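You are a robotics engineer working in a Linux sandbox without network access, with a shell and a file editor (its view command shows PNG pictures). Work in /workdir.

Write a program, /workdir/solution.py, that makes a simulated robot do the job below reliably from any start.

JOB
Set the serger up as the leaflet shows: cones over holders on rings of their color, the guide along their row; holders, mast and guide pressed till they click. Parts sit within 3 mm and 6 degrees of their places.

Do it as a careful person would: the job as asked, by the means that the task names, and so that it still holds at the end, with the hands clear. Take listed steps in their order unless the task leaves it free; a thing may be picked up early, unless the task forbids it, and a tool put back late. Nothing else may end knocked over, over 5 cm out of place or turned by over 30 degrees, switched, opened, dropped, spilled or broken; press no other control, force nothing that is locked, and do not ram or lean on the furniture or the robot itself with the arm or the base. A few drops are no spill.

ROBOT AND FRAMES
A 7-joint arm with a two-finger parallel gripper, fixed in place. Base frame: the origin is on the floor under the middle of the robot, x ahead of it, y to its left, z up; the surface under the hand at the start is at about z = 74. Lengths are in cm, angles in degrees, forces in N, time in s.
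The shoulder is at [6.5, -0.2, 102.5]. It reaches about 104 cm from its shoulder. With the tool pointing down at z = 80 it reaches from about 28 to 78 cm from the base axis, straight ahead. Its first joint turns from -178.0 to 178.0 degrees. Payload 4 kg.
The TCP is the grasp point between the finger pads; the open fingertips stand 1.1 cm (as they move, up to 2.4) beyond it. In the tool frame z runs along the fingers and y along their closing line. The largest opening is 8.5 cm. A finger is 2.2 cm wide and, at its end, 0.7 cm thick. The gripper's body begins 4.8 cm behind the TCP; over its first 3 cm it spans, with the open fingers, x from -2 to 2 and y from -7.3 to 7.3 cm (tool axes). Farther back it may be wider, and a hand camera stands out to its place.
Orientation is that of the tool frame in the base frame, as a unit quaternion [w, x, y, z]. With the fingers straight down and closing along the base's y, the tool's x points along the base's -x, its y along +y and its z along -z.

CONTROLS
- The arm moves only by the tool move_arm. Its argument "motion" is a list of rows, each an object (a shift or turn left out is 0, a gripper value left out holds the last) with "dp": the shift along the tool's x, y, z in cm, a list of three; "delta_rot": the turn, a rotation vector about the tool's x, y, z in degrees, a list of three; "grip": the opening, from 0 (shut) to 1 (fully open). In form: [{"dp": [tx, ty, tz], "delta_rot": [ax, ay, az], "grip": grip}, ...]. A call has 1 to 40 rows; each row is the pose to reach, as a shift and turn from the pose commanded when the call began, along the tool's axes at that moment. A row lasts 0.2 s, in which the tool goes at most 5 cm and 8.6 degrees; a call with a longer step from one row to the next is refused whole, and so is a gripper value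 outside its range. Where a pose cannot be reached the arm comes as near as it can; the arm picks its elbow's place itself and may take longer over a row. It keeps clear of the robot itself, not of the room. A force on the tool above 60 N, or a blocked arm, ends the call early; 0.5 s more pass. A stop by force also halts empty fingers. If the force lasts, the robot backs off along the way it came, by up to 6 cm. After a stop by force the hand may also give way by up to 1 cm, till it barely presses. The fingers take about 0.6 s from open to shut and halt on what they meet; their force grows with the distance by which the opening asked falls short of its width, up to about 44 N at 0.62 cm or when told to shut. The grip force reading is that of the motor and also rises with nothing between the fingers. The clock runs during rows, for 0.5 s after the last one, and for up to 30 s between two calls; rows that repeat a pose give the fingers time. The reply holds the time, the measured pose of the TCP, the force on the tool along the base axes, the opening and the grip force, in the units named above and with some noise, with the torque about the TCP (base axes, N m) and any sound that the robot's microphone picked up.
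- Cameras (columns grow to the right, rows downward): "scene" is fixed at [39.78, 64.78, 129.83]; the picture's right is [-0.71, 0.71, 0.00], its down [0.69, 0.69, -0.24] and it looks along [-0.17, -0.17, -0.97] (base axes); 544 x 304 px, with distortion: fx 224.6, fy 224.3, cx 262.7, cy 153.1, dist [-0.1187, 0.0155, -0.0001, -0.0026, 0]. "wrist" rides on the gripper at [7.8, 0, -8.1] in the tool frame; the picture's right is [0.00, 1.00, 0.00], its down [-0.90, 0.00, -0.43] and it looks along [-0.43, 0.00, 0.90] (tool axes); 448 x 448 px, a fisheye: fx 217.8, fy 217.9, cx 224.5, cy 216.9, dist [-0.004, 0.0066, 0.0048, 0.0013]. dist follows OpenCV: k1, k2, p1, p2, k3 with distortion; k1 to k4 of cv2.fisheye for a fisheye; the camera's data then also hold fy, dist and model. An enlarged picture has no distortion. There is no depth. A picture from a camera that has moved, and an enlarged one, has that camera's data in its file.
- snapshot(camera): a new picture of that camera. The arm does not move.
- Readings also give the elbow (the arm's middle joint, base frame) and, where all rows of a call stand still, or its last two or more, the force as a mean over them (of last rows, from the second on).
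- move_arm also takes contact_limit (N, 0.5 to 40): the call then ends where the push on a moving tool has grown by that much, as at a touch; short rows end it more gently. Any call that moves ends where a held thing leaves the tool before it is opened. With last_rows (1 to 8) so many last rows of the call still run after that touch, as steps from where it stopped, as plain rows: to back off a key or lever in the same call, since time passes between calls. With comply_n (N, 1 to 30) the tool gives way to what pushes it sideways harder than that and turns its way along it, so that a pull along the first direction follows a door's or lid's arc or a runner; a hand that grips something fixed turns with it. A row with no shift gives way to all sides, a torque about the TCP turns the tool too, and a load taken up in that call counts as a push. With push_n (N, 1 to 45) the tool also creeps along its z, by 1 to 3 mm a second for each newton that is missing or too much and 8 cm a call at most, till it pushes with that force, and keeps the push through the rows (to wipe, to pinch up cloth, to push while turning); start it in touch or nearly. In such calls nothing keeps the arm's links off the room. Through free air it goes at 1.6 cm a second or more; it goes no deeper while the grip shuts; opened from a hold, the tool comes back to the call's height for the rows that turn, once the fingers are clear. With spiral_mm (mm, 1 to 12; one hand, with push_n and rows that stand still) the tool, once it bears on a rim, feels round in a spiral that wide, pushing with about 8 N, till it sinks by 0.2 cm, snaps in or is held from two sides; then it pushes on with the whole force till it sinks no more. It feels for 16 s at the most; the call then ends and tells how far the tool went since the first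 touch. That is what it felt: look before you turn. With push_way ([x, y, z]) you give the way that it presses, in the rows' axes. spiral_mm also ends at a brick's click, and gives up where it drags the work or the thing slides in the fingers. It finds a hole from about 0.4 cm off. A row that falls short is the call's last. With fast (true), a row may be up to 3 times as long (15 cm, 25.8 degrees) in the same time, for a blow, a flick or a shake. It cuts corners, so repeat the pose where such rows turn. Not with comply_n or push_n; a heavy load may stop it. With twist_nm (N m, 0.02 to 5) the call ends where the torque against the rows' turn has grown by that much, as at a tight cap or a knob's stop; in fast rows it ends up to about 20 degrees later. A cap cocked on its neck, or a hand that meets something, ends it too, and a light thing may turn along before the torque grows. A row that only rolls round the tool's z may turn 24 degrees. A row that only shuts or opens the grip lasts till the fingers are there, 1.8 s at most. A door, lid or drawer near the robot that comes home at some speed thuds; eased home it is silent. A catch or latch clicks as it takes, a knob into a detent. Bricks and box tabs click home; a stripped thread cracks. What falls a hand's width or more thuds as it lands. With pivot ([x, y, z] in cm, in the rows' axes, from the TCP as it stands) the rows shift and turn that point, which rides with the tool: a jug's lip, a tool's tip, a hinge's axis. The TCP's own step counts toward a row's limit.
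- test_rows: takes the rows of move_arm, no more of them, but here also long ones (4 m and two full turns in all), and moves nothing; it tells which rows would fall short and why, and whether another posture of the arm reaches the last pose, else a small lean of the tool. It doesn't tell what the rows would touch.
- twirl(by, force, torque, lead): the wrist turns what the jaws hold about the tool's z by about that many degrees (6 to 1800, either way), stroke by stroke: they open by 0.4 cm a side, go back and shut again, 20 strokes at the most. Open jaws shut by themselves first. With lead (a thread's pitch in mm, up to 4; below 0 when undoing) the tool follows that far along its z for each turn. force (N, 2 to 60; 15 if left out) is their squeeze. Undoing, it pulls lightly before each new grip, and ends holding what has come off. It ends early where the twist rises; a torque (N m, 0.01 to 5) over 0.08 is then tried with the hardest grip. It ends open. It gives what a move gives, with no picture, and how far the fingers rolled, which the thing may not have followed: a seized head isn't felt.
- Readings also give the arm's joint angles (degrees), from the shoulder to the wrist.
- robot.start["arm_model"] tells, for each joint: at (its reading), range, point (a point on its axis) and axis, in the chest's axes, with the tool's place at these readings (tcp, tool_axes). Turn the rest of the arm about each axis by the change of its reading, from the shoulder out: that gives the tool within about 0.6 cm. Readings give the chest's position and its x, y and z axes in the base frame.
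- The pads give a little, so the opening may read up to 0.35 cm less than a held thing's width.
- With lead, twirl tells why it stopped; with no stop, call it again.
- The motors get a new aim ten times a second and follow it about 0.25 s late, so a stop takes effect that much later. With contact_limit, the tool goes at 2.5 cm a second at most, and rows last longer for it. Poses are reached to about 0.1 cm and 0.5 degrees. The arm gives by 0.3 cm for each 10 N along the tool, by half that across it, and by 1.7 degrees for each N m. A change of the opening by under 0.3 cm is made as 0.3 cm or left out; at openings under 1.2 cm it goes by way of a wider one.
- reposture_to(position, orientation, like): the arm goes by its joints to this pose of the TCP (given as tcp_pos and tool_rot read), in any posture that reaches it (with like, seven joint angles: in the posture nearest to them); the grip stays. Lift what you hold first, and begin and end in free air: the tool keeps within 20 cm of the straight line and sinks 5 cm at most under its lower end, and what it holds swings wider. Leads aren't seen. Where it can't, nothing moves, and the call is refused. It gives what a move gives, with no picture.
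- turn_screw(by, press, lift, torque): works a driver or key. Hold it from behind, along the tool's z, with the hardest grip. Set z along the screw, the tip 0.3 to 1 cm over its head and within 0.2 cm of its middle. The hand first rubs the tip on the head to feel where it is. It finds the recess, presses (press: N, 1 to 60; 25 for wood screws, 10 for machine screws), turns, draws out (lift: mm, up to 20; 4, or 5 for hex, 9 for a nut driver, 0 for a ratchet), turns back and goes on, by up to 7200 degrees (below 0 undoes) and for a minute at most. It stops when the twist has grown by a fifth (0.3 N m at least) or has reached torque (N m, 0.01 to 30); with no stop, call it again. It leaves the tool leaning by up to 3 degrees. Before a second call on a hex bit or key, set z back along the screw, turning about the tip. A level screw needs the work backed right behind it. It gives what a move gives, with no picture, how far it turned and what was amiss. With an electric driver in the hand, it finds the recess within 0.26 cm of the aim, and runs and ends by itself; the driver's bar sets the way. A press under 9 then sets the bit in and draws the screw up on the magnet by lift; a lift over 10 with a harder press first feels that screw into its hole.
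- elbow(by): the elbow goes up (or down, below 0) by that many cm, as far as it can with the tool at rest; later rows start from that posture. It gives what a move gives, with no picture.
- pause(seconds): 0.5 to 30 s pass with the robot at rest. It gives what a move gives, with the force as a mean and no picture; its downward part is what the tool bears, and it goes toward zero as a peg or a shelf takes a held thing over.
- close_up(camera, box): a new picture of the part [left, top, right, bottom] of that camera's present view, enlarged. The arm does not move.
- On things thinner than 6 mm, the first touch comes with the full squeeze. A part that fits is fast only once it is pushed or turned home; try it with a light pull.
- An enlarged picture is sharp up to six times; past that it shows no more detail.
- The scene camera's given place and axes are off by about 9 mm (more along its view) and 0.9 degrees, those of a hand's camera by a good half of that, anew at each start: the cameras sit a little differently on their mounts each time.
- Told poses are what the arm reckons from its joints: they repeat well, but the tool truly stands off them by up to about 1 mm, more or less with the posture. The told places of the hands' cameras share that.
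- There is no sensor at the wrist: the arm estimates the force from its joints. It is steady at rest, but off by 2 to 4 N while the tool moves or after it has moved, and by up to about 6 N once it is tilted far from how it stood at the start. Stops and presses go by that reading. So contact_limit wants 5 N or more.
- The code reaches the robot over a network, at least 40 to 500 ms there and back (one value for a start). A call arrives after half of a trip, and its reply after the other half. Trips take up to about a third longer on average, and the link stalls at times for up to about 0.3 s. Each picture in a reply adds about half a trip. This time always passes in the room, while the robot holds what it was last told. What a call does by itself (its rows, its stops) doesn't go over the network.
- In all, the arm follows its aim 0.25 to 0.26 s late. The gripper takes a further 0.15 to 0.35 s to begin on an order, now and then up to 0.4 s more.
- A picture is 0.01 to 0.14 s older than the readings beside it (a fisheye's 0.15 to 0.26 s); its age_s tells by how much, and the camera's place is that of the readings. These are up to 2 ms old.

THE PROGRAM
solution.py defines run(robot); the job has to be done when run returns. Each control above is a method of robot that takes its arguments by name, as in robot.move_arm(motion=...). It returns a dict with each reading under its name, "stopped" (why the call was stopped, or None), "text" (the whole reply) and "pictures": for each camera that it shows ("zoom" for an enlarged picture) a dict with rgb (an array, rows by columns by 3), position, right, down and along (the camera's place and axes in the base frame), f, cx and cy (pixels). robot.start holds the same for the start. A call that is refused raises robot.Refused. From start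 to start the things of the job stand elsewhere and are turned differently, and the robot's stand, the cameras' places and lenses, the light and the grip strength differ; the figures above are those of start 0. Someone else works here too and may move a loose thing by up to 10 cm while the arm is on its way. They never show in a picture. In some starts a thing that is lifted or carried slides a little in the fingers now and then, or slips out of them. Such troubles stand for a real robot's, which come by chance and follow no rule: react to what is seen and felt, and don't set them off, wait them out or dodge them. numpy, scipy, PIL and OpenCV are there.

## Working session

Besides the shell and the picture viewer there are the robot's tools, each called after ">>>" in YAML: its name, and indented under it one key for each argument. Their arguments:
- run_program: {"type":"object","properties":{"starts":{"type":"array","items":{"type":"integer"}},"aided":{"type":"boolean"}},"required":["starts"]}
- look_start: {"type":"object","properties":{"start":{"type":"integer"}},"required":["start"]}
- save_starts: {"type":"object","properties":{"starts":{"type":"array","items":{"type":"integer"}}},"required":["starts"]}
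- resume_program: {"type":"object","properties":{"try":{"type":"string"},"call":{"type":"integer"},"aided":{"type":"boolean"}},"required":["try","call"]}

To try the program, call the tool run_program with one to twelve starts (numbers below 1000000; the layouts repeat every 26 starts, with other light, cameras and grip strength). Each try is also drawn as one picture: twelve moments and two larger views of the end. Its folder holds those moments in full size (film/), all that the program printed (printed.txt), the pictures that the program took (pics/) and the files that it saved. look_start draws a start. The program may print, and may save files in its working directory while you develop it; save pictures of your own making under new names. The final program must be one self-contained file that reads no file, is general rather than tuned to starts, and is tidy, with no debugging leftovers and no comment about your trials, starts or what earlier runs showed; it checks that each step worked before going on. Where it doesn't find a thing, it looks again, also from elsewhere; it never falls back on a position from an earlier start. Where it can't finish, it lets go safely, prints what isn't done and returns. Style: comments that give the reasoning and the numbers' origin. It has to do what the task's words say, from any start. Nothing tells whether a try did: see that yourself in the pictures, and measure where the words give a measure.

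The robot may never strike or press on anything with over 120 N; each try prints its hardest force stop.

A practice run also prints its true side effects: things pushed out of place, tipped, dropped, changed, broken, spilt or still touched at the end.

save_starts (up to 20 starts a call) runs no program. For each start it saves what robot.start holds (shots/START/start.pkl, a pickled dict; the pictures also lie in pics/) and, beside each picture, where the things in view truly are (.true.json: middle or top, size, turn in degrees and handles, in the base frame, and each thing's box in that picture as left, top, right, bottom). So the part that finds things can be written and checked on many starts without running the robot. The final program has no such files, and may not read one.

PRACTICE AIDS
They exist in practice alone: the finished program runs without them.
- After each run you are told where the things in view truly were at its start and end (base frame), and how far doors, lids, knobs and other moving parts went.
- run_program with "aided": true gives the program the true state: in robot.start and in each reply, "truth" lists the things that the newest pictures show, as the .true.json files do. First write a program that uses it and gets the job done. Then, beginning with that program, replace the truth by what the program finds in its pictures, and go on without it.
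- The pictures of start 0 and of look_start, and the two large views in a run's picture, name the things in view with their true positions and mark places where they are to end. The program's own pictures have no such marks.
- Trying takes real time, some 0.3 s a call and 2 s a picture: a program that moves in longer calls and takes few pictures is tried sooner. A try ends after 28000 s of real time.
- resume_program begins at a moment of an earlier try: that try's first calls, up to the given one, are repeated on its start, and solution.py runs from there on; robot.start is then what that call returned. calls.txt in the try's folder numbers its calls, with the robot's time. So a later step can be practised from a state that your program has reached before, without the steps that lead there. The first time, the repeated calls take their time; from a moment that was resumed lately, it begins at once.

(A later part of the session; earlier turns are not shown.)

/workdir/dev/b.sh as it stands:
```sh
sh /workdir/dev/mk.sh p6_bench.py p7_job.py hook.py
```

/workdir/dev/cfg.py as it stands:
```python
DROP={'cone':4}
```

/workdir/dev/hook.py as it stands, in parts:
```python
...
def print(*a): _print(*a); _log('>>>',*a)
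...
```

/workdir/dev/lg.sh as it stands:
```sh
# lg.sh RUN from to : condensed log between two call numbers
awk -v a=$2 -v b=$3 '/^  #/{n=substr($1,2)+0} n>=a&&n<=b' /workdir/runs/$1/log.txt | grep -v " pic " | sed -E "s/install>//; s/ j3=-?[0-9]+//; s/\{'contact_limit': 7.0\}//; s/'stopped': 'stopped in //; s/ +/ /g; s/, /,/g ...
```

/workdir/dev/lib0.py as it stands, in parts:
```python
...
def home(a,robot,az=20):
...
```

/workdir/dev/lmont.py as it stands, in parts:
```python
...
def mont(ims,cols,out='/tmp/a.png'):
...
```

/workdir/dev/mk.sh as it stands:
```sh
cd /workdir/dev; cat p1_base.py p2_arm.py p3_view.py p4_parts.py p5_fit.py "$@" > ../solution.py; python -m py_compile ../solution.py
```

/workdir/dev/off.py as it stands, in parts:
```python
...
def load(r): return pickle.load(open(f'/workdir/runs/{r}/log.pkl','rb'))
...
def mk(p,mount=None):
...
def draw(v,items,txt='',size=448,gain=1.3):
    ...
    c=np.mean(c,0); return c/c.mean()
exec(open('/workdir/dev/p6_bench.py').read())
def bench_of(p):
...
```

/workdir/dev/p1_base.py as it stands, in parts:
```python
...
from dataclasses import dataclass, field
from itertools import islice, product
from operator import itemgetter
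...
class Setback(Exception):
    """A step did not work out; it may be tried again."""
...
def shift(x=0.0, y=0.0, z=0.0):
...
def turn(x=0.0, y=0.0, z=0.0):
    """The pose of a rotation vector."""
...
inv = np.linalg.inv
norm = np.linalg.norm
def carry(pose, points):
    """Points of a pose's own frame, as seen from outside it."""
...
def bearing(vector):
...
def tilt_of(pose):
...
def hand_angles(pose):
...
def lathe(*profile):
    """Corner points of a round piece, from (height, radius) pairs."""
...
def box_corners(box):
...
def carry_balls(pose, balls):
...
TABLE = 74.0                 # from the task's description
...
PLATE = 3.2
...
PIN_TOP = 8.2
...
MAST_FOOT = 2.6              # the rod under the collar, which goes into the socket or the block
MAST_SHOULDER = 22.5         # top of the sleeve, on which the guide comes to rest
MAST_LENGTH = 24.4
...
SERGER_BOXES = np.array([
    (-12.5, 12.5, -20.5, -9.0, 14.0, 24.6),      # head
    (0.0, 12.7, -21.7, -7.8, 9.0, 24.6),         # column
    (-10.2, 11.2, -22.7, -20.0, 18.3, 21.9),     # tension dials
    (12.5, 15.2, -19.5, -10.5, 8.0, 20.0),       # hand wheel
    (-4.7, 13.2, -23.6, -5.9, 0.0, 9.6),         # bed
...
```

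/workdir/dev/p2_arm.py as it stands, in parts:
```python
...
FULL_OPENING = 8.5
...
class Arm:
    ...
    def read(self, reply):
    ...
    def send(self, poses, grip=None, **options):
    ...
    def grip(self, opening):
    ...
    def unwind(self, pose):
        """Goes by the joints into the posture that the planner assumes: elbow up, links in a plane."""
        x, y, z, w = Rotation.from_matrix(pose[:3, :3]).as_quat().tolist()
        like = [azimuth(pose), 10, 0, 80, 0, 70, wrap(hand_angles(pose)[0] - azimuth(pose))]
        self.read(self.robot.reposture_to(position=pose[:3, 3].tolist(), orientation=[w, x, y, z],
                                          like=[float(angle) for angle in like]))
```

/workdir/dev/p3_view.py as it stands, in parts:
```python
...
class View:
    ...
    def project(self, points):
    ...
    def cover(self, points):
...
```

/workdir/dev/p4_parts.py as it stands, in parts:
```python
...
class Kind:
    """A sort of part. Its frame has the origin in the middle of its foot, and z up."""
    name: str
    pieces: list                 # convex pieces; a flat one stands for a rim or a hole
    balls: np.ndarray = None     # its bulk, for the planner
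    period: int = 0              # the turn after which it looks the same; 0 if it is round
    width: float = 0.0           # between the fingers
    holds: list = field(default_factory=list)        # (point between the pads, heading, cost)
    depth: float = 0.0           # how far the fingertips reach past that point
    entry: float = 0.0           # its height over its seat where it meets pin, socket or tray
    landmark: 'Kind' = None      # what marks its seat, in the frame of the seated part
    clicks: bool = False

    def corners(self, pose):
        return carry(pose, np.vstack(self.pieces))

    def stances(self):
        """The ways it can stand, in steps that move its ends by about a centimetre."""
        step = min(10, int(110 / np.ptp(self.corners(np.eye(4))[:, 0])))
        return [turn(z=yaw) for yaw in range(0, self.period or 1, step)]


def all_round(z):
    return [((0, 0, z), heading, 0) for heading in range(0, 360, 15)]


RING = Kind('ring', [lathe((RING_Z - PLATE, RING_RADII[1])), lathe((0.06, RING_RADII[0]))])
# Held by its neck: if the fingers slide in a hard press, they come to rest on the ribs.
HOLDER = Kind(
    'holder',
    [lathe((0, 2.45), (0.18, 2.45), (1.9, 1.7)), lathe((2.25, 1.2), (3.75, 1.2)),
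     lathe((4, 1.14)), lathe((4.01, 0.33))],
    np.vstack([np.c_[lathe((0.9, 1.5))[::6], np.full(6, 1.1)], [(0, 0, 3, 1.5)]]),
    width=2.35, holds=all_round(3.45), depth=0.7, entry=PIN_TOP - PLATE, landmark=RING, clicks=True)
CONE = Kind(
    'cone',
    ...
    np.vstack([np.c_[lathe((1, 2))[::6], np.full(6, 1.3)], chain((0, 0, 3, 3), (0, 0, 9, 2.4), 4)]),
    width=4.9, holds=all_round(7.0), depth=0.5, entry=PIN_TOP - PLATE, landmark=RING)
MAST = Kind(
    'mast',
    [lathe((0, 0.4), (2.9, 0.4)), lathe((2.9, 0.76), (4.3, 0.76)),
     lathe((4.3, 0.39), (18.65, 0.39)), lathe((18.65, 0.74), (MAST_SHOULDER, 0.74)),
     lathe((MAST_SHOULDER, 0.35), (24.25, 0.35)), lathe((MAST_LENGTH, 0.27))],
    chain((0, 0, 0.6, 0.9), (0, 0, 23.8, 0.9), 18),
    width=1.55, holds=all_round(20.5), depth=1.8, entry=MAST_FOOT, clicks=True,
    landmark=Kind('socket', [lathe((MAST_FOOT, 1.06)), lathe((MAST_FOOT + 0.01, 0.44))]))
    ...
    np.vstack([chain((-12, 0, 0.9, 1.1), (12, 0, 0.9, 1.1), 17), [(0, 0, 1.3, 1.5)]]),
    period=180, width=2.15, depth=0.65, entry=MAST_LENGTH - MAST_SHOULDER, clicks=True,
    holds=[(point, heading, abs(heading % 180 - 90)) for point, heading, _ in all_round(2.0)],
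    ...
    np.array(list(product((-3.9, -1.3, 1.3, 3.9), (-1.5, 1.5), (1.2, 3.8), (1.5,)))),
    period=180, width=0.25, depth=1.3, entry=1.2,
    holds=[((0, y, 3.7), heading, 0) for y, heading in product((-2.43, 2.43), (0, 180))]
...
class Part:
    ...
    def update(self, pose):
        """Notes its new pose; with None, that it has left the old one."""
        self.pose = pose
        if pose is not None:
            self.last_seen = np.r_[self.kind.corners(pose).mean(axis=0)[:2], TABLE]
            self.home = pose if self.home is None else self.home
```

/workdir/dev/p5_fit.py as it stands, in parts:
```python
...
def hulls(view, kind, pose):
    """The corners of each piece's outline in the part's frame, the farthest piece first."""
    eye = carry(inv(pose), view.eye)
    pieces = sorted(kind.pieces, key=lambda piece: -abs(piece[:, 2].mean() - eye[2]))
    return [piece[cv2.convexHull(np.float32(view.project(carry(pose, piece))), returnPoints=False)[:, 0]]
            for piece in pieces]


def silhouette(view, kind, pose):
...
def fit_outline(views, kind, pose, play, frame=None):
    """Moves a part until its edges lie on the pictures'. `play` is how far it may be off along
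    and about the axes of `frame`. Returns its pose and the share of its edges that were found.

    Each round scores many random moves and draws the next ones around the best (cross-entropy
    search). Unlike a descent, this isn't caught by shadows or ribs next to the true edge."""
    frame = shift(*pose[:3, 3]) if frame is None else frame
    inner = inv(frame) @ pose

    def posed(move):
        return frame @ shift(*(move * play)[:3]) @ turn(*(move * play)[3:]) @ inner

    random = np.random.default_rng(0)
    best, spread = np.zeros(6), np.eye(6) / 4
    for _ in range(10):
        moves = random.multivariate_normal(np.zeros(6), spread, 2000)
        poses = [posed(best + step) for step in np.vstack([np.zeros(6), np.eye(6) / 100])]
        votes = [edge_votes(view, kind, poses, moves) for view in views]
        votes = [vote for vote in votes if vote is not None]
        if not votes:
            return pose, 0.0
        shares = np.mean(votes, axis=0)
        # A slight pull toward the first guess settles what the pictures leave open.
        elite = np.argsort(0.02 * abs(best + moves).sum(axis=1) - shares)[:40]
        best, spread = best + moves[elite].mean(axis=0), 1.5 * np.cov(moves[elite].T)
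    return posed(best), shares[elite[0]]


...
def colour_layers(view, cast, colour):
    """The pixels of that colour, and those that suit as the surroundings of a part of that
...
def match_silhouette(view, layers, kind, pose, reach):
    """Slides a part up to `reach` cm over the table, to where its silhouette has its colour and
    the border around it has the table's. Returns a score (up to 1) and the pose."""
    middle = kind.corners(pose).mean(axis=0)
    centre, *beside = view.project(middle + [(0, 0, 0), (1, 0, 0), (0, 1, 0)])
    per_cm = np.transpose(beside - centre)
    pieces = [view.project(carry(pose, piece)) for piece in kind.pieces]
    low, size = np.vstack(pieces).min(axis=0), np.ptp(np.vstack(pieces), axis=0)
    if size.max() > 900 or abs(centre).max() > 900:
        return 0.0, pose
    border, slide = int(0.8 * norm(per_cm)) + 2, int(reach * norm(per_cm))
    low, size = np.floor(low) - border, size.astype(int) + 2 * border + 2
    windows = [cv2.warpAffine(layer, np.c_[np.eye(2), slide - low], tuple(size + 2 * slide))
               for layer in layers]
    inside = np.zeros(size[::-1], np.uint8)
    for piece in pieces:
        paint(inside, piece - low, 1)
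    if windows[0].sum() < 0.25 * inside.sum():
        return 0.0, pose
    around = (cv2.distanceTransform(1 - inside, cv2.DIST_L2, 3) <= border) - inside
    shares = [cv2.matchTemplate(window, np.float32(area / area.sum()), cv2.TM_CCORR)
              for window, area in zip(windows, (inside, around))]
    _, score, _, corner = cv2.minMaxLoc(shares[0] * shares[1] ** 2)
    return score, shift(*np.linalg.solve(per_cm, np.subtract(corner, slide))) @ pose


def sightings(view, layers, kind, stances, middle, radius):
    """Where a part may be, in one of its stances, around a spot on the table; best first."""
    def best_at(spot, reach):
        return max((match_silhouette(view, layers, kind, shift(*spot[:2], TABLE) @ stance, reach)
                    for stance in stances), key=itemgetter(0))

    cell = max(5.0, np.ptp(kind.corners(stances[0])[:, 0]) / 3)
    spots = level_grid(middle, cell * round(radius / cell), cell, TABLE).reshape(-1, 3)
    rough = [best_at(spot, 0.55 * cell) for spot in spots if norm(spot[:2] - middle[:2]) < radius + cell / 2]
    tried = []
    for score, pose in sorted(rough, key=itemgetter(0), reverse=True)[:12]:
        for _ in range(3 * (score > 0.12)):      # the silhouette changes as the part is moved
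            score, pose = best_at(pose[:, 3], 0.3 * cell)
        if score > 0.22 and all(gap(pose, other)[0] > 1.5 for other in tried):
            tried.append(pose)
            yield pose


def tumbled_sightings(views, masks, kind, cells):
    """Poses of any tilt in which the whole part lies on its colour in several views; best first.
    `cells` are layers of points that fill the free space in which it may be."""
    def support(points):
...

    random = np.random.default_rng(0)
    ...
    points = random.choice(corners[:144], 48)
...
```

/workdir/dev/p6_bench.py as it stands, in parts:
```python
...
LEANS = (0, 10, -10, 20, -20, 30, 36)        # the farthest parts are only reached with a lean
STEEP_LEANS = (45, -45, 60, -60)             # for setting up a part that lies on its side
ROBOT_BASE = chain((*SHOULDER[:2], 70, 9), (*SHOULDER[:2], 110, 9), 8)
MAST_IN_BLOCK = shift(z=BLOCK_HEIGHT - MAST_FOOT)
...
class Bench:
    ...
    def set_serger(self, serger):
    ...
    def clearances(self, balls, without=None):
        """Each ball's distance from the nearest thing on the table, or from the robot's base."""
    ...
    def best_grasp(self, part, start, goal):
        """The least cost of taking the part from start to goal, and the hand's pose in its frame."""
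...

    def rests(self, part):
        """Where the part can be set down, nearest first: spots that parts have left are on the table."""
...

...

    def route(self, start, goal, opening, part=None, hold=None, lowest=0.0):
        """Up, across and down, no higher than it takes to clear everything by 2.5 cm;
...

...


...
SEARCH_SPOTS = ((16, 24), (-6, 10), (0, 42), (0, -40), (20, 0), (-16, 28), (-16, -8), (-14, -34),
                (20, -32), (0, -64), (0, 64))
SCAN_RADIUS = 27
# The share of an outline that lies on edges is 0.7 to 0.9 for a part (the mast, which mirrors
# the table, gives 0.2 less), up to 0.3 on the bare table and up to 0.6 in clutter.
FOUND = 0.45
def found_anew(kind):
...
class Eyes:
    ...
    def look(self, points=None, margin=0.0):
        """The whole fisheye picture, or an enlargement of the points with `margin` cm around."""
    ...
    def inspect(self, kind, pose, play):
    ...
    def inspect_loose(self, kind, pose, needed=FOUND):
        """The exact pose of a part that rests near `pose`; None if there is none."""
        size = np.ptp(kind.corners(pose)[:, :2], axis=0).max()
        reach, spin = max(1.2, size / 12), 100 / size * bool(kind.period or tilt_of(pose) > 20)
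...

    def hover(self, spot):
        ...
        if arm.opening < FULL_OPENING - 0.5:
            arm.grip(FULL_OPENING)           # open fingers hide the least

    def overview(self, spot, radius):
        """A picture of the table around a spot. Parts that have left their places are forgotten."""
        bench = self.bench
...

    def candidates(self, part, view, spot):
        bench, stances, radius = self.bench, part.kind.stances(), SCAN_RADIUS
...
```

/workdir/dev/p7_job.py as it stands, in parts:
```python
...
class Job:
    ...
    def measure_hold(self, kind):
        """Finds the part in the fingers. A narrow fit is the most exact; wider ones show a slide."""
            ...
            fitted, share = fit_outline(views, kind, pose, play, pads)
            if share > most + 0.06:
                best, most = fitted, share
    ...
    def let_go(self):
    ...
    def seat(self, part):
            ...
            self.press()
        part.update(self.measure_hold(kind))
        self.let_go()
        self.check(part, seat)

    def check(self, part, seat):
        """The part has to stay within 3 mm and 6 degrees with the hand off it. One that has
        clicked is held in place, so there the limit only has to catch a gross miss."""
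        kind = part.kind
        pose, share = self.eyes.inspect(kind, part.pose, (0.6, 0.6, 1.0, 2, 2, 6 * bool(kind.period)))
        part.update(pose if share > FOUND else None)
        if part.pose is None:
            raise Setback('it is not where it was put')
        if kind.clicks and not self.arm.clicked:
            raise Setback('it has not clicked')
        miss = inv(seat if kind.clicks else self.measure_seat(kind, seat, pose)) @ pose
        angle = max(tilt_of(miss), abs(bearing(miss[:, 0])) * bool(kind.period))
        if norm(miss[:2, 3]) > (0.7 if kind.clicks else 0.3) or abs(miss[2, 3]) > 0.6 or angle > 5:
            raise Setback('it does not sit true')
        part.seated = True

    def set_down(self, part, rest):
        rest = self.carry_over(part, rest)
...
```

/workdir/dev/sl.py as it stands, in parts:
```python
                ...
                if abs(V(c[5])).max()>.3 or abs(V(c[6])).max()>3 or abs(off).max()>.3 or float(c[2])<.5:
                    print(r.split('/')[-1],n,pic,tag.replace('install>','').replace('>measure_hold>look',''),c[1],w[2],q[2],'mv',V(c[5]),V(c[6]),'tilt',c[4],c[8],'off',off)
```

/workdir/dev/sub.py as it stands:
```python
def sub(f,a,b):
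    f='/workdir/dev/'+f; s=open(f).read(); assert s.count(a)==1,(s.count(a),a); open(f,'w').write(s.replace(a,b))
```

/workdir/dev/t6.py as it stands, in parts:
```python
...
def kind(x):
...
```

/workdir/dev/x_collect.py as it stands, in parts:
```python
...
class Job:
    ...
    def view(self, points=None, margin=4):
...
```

```bash
cd /workdir/dev; python - <<'E'
from sub import sub
import re
sub('p4_parts.py',"""    clicks: bool = False

    def corners(self, pose):
        return carry(pose, np.vstack(self.pieces))

    def stances(self):
        \"\"\"The ways it can stand, in steps that move its ends by about a centimetre.\"\"\"
        step = min(10, int(110 / np.ptp(self.corners(np.eye(4))[:, 0])))
        return [turn(z=yaw) for yaw in range(0, self.period or 1, step)]
""","""    clicks: bool = False
    falls: tuple = ()            # the turns that lay it on a side

    def corners(self, pose):
        return carry(pose, np.vstack(self.pieces))

    def middle(self, pose):
        return (self.corners(pose).min(axis=0) + self.corners(pose).max(axis=0)) / 2

    def length(self, pose):
        return np.ptp(self.corners(pose)[:, :2], axis=0).max()

    def stances(self, fall=None):
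        \"\"\"Its poses on a level top, upright or after a fall, turned in steps that move its ends
        by about a centimetre.\"\"\"
        pose, period = (np.eye(4), self.period or 1) if fall is None else (fall, 360)
        pose = shift(*-self.middle(pose)[:2], -self.corners(pose)[:, 2].min()) @ pose
        step = min(10, int(110 / self.length(pose)))
        return [turn(z=yaw) @ pose for yaw in range(0, period, step)]
""")
sub('p4_parts.py',"landmark=RING, clicks=True)","landmark=RING, clicks=True,\n    falls=[turn(y=109)])")
sub('p4_parts.py',"entry=PIN_TOP - PLATE, landmark=RING)","entry=PIN_TOP - PLATE, landmark=RING,\n    falls=[turn(y=97)])")
sub('p4_parts.py',"entry=MAST_FOOT, clicks=True,","entry=MAST_FOOT, clicks=True, falls=[turn(y=90)],")
sub('p4_parts.py',"entry=MAST_LENGTH - MAST_SHOULDER, clicks=True,","entry=MAST_LENGTH - MAST_SHOULDER, clicks=True, falls=[turn(x=90)],")
sub('p4_parts.py',"depth=1.3, entry=1.2,","depth=1.3, entry=1.2, falls=[turn(x=87), turn(y=87)],")
sub('p4_parts.py',"self.kind.corners(pose).mean(axis=0)[:2], TABLE]","self.kind.middle(pose)[:2], TABLE]")
sub('p5_fit.py',"""    pieces = sorted(kind.pieces, key=lambda piece: -abs(piece[:, 2].mean() - eye[2]))
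""","""    pieces = [piece for piece in kind.pieces if np.ptp(piece[:, 2]) or piece[0, 2] < eye[2]]
    pieces.sort(key=lambda piece: -abs(piece[:, 2].mean() - eye[2]))
""")
sub('p5_fit.py',"    middle = kind.corners(pose).mean(axis=0)\n    centre, *beside = view.project(middle +","    centre, *beside = view.project(kind.middle(pose) +")
sub('p5_fit.py',"np.ptp(kind.corners(stances[0])[:, 0]) / 3","kind.length(stances[0]) / 3")
sub('p5_fit.py',"best_at(pose[:, 3], 0.3 * cell)","best_at(kind.middle(pose), 0.3 * cell)")
s=open('p5_fit.py').read(); s=s[:s.index('\n\ndef tumbled_sightings')]; open('p5_fit.py','w').write(s)
E
cat > t7.py <<'E'
from off import *
import glob
NM={'holder':'cone holder','cone':'serger cone','mast':'thread mast','guide':'thread guide','trim catcher':'trim catcher'}
ims=[];done=set()
for r in sorted(glob.glob('/workdir/runs/022*')):
    L=load(r.split('/')[-1]); G=[i for i,p in enumerate(L) if 'tumbled' in p['tag']]
    for i in G[::4]:
        ps=L[i:i+4]
        if len(ps)<4 or not all('tumbled' in p['tag'] for p in ps): continue
        b=bench_of(ps[0]); views=[mk(p) for p in ps]
        spot=np.mean([v.eye+v.pose[:3,2]*(74-v.eye[2])/v.pose[2,2] for v in views],0)
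        for v in views:
            for box in SERGER_BOXES[SERGER_BOXES[:,5]>PLATE]: v.cover(carry(b.serger,box_corners(box)))
            for q in b.parts:
                if q.pose is not None: v.clear*=1-silhouette(v,q.kind,q.pose)
        T=[t for p in ps for t in p['truth']]
        for part in b.parts[2:]:
            if part.pose is not None or (r,str(part)) in done: continue
            done.add((r,str(part)))
            K=part.kind; t0=time.time(); fits=[]
            for v in views:
                lay=colour_layers(v,ps[0]['white'],part.paint)
                for h in (0,PLATE):
                    st=[shift(z=h)@s for f in [None,*K.falls] for s in K.stances(f)]
                    for pose in islice(sightings(v,lay,K,st,spot,20),1):
                        fits.append(fit_outline(views,K,pose,(1,1,2,12,12,12),shift(*K.middle(pose))))
            if not fits: print(r[-7:],i,part,'none'); continue
            F,sh=max(fits,key=itemgetter(1)); F,sh=fit_outline(views,K,F,(.5,.5,1,6,6,6),shift(*K.middle(F)))
            c=carry(F,K.middle(np.eye(4))); t=min([t for t in T if t['name']==NM[K.name]],key=lambda t:norm(c-t['centre']))
            print(r[-7:],i,part,'%.2f'%sh,np.round([f[1] for f in fits],2),c-t['centre'],'%.0f'%tilt_of(F),t['tilt'],t['centre'][2],'%.0fs'%(time.time()-t0),flush=True)
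            ims.append(draw(views[0],[(K,F,(0,255,0))],f'{r[-2:]} {i} {part} {sh:.2f}',380))
mont(ims,5,'/tmp/a.png')
E
python t7.py
```

```text
start12 95 red cone 0.70 [0.7  0.7  0.7  0.69 0.7  0.69 0.7  0.7 ] [-0.09 -0.21  0.15] 95 96 76.5 35s
start12 182 yellow cone 0.74 [0.74 0.74 0.74 0.74 0.75 0.74 0.73 0.75] [-0.19 -0.15  0.05] 94 96 76.5 31s
start12 363 green cone 0.75 [0.75 0.75 0.46 0.33 0.76 0.31] [-0.05 -0.11 -0.08] 92 96 76.5 22s
start15 97 green cone 0.68 [0.39 0.38 0.35 0.36 0.68 0.35 0.67 0.68] [-0.08 -0.12  0.15] 92 96 76.5 30s
start15 144 red cone 0.37 [0.29 0.23 0.35 0.34 0.35 0.37] [1.74 2.05 5.56] 2 96 76.5 36s
start19 92 red cone none
start19 316 yellow cone 0.78 [0.79 0.79 0.78 0.77 0.78 0.75 0.79 0.77] [ 0.37 -0.02  0.09] 93 96 76.5 24s
start20 109 blue cone 0.75 [0.75 0.75 0.75 0.75 0.75 0.42 0.75 0.4 ] [0.22 0.21 0.09] 96 96 76.5 32s
start21 93 green cone 0.36 [0.36] [-0.87  1.91  0.11] 97 96 76.5 14s
start21 270 yellow cone 0.82 [0.81 0.81 0.8  0.8  0.35 0.31 0.79 0.67] [-0.17 -0.12 -0.  ] 92 96 76.5 25s
start22 82 blue cone none
start22 100 green cone none
```

```bash
cd /workdir; python dev/pm.py runs/022_start15 4 360 144-147; cp /tmp/a.png /tmp/a1.png; python dev/pm.py runs/022_start21 4 360 93-96; cp /tmp/a.png /tmp/a2.png;  python dev/pm.py runs/022_start22 4 360 82 100 101 102; python -c "
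import cv2,numpy as np
cv2.imwrite('/tmp/a.png',np.vstack([cv2.imread(f'/tmp/{a}.png') for a in ('a1','a2','a')]))"; python - <<'E'
import pickle
for r,i in (('15',144),('19',92),('21',93),('22',82),('22',100)):
    L=pickle.load(open(f'/workdir/runs/022_start{r}/log.pkl','rb'))
    print(r,i,{(tuple(t['centre']),t['tilt']) for p in L[i:i+60] for t in p['truth'] if t['name']=='serger cone' and t['tilt']>5}, L[i]['tcp'])
E
```

```text
15 144 {((49.3, 30.3, 76.5), 96), ((34.8, 23.8, 76.5), 96)} [53.13, 31.94, 110.93]
19 92 {((54.1, 2.4, 76.5), 96)} [76.52, -12.02, 111.04]
21 93 {((52.9, -25.5, 76.5), 96)} [59.72, 3.86, 111.07]
22 82 {((66.5, 34.8, 76.5), 96), ((47.8, 26.6, 79.1), 65)} [72.39, 24.79, 111.05]
22 100 {((66.5, 34.8, 76.5), 96), ((47.8, 26.6, 79.1), 65)} [53.99, 52.77, 110.88]
```

View /tmp/a.png

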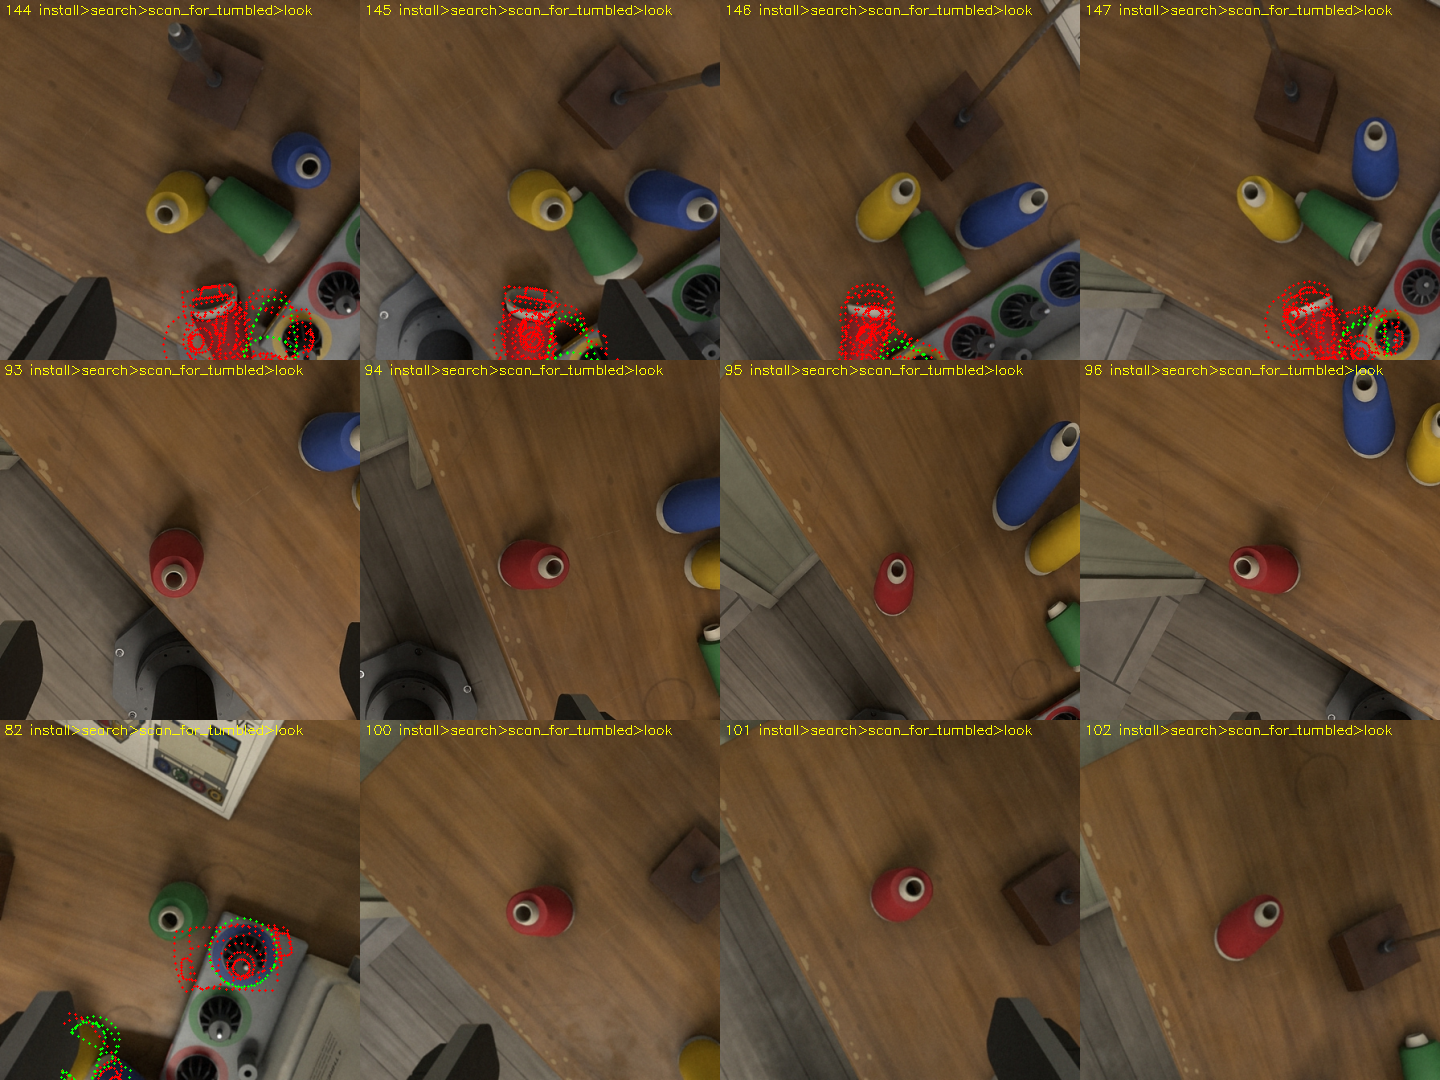

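```bash
cd /workdir; for r in runs/022_start{15,22}; do echo == $r; grep -B4 -A1 "stopped short" $r/log.txt | grep -vE " pic |fit " | sed -E "s/install>//; s/\{'contact_limit': 7.0\}//; s/ +/ /g; s/, /,/g; s/ F\[[^]]*\]//; s/moved.*truth/truth/" | cut -c1-260; done; grep -ho "j3=-\?[0-9]*" runs/02[013]*/log.txt | tr -d 'j-' | cut -d= -f2 | awk '{h[int($1/15)*15]++} END{for(k in h) print k,h[k]}' | sort -n | tr '\n' ';'
```

```text
== runs/022_start15
 #448 756s pick>grip p[45.34,-54.94,111.01] a[-54.6,14.8,0.1] w6.51 f0 j3=88 
 #449 760s pick p[65.03,7.55,104.02] a[8.4,5.4,-0.1] w6.51 f0 j3=86 
 #450 762s pick p[56.33,26.42,101.8] a[29.8,2.8,0.2] w6.51 f0 j3=91 {'out of reach,approached as far as the arm can': 'row 7 (row 7: joint 1 at its end (1 is at the shoulder); short by 2.2 cm and 2.0 degrees)'}
>>> yellow cone: the arm stopped short (out of reach)
 #451 764s free_the_hand>let_go>grip p[56.42,26.37,101.8] a[29.8,2.8,0.3] w7.83 f0 j3=91 
--
 #560 932s pick>grip p[45.37,-54.89,110.91] a[-54.5,15.1,0.1] w6.51 f0 j3=91 
 #561 937s pick p[66.79,7.05,105.18] a[-3.8,4.0,-0.2] w6.51 f0 j3=91 
 #562 938s pick p[61.93,21.11,103.98] a[8.1,1.6,0.6] w6.51 f0 j3=90 {'out of reach,approached as far as the arm can': 'row 5 (row 5: joint 1 at its end (1 is at the shoulder); short by 2.0 cm and 2.0 degrees)'}
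>>> blue cone: the arm stopped short (out of reach)
 #563 940s free_the_hand>let_go>grip p[61.9,21.14,103.98] a[8.1,1.6,0.6] w7.83 f0 j3=90 
== runs/022_start22
 #554 794s pick>grip p[50.14,-50.61,111.05] a[-49.0,15.1,0.1] w6.51 f0 j3=114 
 #555 798s pick p[62.79,15.47,105.21] a[19.6,4.1,-0.3] w6.51 f0 j3=107 
 #556 800s pick p[58.2,24.45,104.44] a[30.5,2.6,0.4] w6.51 f0 j3=91 {'out of reach,approached as far as the arm can': 'row 4 (row 4: joint 1 at its end (1 is at the shoulder); short by 3.6 cm and 4.0 degrees)'}
>>> yellow cone: the arm stopped short (out of reach)
 #557 801s free_the_hand>let_go>grip p[58.19,24.47,104.44] a[30.5,2.6,0.4] w7.84 f0 j3=91 
0 2917;15 1999;30 859;45 130;60 48;75 18;90 5;105 35;120 69;135 31;
```

```bash
cd /workdir/dev; python - <<'E'
from sub import sub
sub('p2_arm.py',"""        self.read(self.robot.reposture_to(position=pose[:3, 3].tolist(), orientation=[w, x, y, z],
                                          like=[float(angle) for angle in like]))""","""        with suppress(self.robot.Refused):   # then nothing has moved, and the old posture has to do
            self.read(self.robot.reposture_to(position=pose[:3, 3].tolist(), orientation=[w, x, y, z],
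                                              like=[float(angle) for angle in like]))""")
sub('p6_bench.py',"""            arm.grip(FULL_OPENING)           # open fingers hide the least
""","""            arm.grip(FULL_OPENING)           # open fingers hide the least
        if abs(arm.reply['joint angles'][2]) > 50:       # the elbow has drifted sideways
            arm.unwind(arm.pose)
""")
s=open('p6_bench.py').read()
a=s.index("    def candidates(self, part, view, spot):")
s=s[:a]+'''    def find_upright(self, part, view, spot):
        bench, kind, stances, radius = self.bench, part.kind, part.kind.stances(), SCAN_RADIUS
        if part is bench.leaflet:            # it stands behind the parts and faces the robot's side
            stances = [turn(z=bearing(bench.serger[:, 0]) - yaw) @ stances[0] for yaw in range(54, 127, 4)]
            spot, radius = carry(bench.serger, (28, 25, 0)), 22
        if part is bench.mast:               # steel mirrors the table, but it can only stand in a hole
            holes = [] if bench.block.pose is None else [bench.block.pose @ MAST_IN_BLOCK, part.seat]
            poses = [hole for hole in holes if norm(hole[:3, 3] - spot) < radius]
        else:
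            poses = sightings(view, colour_layers(view, self.cast, part.paint), kind, stances, spot, radius)
        poses = (self.inspect_loose(kind, pose, found_anew(kind)) for pose in islice(poses, 3))
        return next((pose for pose in poses if pose is not None), None)

    def find_fallen(self, part, view, spot):
        """A part that lies on its side or on something else. Views from three sides give its
        height and tilt as well."""
        kind = part.kind

        def guesses(view, spot, radius):
            layers = colour_layers(view, self.cast, part.paint)
            for height, fall in product(LEDGES, [None, *kind.falls]):
                stances = [shift(z=height) @ stance for stance in kind.stances(fall)]
                yield from islice(sightings(view, layers, kind, stances, spot, radius), 1)

        layers = colour_layers(view, self.cast, part.paint)
        stances = [stance for fall in [None, *kind.falls] for stance in kind.stances(fall)]
        for rough in islice(sightings(view, layers, kind, stances, spot, SCAN_RADIUS), 2):
            middle, views = np.r_[kind.middle(rough)[:2], TABLE], []
            for offset in lathe((0, 12))[::12]:
                self.hover(middle + offset)
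                views.append(self.look(kind.corners(rough), 5))
            fits = [fit_freely(views, kind, pose, 2.0) for near in views for pose in guesses(near, middle, 4)]
            if fits:
                pose, share = fit_freely(views, kind, max(fits, key=itemgetter(1))[0], 1.0)
                if share > found_anew(kind) - 0.1:
                    return pose
        return None

    def scan(self, spot, find):
        """Looks down on a spot and finds the missing parts around it."""
        self.hover(spot)
        view = self.overview(spot, SCAN_RADIUS)
        for part in sorted(self.bench.parts, key=lambda part: part.pose is None):
            if part.pose is None and (find == self.find_upright or part.kind.falls):
                part.update(find(part, view, spot))
            if part.pose is not None:
                view.clear *= 1 - silhouette(view, part.kind, part.pose)

    def search(self, wanted=None):
        """Scans one spot after the other until all parts are found: first where the wanted part
        and the missing ones were last seen, then ever farther from there."""
        bench = self.bench
        near = [part.last_seen for part in bench.parts[2:]
                if part.home is not None and (part is wanted or part.pose is None)]
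        far = sorted((carry(bench.serger, (x, y, 0)) for x, y in SEARCH_SPOTS),
                     key=lambda spot: min((norm(spot - other) for other in near), default=0))
        needed = bench.parts if wanted is None else bench.parts[2:]
        for spots, find in product((near, far), (self.find_upright, self.find_fallen)):
            for spot in spots:
                with suppress(Setback):
                    self.scan(spot, find)
                if all(part.pose is not None for part in needed):
                    return
'''
open('p6_bench.py','w').write(s)
sub('p6_bench.py',"SCAN_RADIUS = 27\n","SCAN_RADIUS = 27\nLEDGES = (0, PLATE)          # heights at which a fallen part is looked for\n")
sub('p6_bench.py',"size = np.ptp(kind.corners(pose)[:, :2], axis=0).max()","size = kind.length(pose)")
open('p5_fit.py','a').write('''

def fit_freely(views, kind, pose, reach):
    play = np.multiply(reach, (0.6, 0.6, 1, 8, 8, 8))
    return fit_outline(views, kind, pose, play, shift(*kind.middle(pose)))
''')
sub('p5_fit.py',"    frame = shift(*pose[:3, 3]) if frame is None else frame","    frame = shift(*kind.middle(pose)) if frame is None else frame")
sub('p5_fit.py',"""    play = np.multiply(reach, (0.6, 0.6, 1, 8, 8, 8))
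    return fit_outline(views, kind, pose, play, shift(*kind.middle(pose)))""","""    return fit_outline(views, kind, pose, np.multiply(reach, (0.6, 0.6, 1, 8, 8, 8)))""")
# planner
sub('p6_bench.py',"STEEP_LEANS = (45, -45, 60, -60)             # for setting up a part that lies on its side","STEEP_LEANS = (45, -45, 60, -60, 80, -80, 100, -100)     # for a part that lies on its side")
s=open('p6_bench.py').read()
a=s.index("    def rests(self, part):"); b=s.index("    def route(self")
s=s[:a]+'''    def rests(self, part, fall=None):
        """Where the part can be set down, nearest first: spots that parts have left are on the table."""
        if part is self.mast and fall is None:
            return [part.home if self.block.pose is None else self.block.pose @ MAST_IN_BLOCK]
        homes = [other.home[:2, 3] for other in self.parts[3:] if other.home is not None]
        spots = homes + [(a + b) / 2 for a, b in combinations(homes, 2)]
        stances = part.kind.stances(fall)
        rests = []
        for spot in sorted(spots, key=lambda spot: norm(spot - part.last_seen[:2])):
            if all(norm(spot - part.kind.middle(rest)[:2]) > 6 for rest in rests):
                poses = [shift(*spot, TABLE) @ stance for stance in stances[::max(1, len(stances) // 4)]]
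                rests += [pose for pose in poses
                          if self.clearances(carry_balls(pose, part.kind.balls), part).min() > 1.5]
        return rests

    def best_way(self, part, start):
        """Straight to the seat or, if that is awkward, first to a rest where it can be gripped
        better: the whole cost, and the grasp and goal of the first move."""
        least, grasp = self.best_grasp(part, start, part.seat)
        goal = part.seat
        for rest in self.rests(part)[:10] if least > 150 else []:
            first, other = self.best_grasp(part, start, rest)
            if first < least - 100:
                cost = first + self.best_grasp(part, rest, part.seat)[0]
                if cost < least - 50:
                    least, grasp, goal = cost, other, rest
        return least, grasp, goal

    def plan(self, part):
        """The next grasp and goal. A part that can't be set up from where it lies is moved first."""
        _, grasp, goal = self.best_way(part, part.pose)
        if grasp is not None:
            return grasp, goal
        for rest in self.rests(part, part.kind.falls[0]) if tilt_of(part.pose) > 20 else []:
            _, grasp = self.best_grasp(part, part.pose, rest)
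            if grasp is not None and self.best_way(part, rest)[0] < np.inf:
                return grasp, rest
        raise Setback('there is no room for the hand')

'''+s[b:]
open('p6_bench.py','w').write(s)
sub('p1_base.py',"import islice, product","import combinations, islice, product")
sub('p7_job.py',"most + 0.06","most + 0.08")
s=open('p7_job.py').read()
a=s.index("    def check(self, part, seat):"); b=s.index("    def set_down(self")
s=s[:a]+'''    def check(self, part, seat):
        """With the hand off it. Holder, pin, socket and tray leave under 3 mm of play, so a part
        is near enough once it is down in its place: the limit of 0.6 cm is for the camera's error."""
        kind = part.kind
        pose, share = self.eyes.inspect(kind, seat, (0.7, 0.7, 1.0, 3, 3, 6 * bool(kind.period)))
        part.update(pose if share > FOUND else None)
        if part.pose is None:
            raise Setback('it is not where it was put')
        if kind.clicks and not self.arm.clicked:
            raise Setback('it has not clicked')
        miss = inv(seat) @ pose
        angle = max(tilt_of(miss), abs(bearing(miss[:, 0])) * bool(kind.period))
        if angle > 5 or not (kind.clicks or norm(miss[:3, 3]) < 0.6):
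            raise Setback('it does not sit true')
        part.seated = True

'''+s[b:]
s=s.replace("        part.update(self.measure_hold(kind))\n        self.let_go()","        part.update(seat)\n        self.let_go()")
open('p7_job.py','w').write(s)
E
cat > drop.py <<'E'
# development only: lets chosen parts go in mid-carry, once each
_rs=np.random.default_rng(); _done=set(); _co=Job.carry_over
def _carry(s,part,place):
    if part.kind.name in DROP and part not in _done and sum(q.kind is part.kind for q in _done)<DROP[part.kind.name]:
        _done.add(part); f=s.arm.follow
        def follow(poses):
            del s.arm.follow
            n=min(_rs.integers(2,10),len(poses)-1)
            s.arm.send(poses[:n]); s.arm.send([s.arm.pose]*4,grip=s.arm.opening+1.5); s.arm.held_width=None
            raise Setback('DROPPED')
        s.arm.follow=follow
    return _co(s,part,place)
Job.carry_over=_carry
_in=Job.install
def _inst(s,parts):
    try: _in(s,parts)
    except Lost as e:
        print('LOST',e)
        for q in parts:
            if q.pose is None: q.pose=shift(0,0,-50); q.seated=True
        if parts[0].kind is MAST: s.bench.guide.skip=1
Job.install=lambda s,parts: None if hasattr(parts[0],'skip') else _inst(s,parts)
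E
echo "DROP={'holder':2,'mast':1,'trim catcher':1}" > cfg.py; sh mk.sh p6_bench.py p7_job.py hook.py cfg.py drop.py
cat > t8.py <<'E'
from off import *
for r,i in (('022_start19',-1),('022_start15',-1)):
    L=load(r); b=bench_of(L[i]); b.set_serger(b.serger)
    for k,q in enumerate(b.parts):
        T=q.pose
        for p in L:
            if p['parts'][k][2] is not None: q.update(p['parts'][k][2])
        q.pose=T
    for q in b.cones:
        if q.pose is not None and tilt_of(q.pose)>20:
            t=time.time()
            try: g,goal=b.plan(q); print(r,q,q.pose[:3,3],np.round(hand_angles(q.pose@g)),goal[:3,3],tilt_of(goal),time.time()-t)
            except Setback as e: print(r,q,q.pose[:3,3],e,time.time()-t)
E
python t8.py
```

```text
022_start19 yellow cone [ 44.34 -12.55  84.4 ] there is no room for the hand 1.7845396995544434
022_start15 green cone [53.11 14.15 87.78] there is no room for the hand 0.8286001682281494
```

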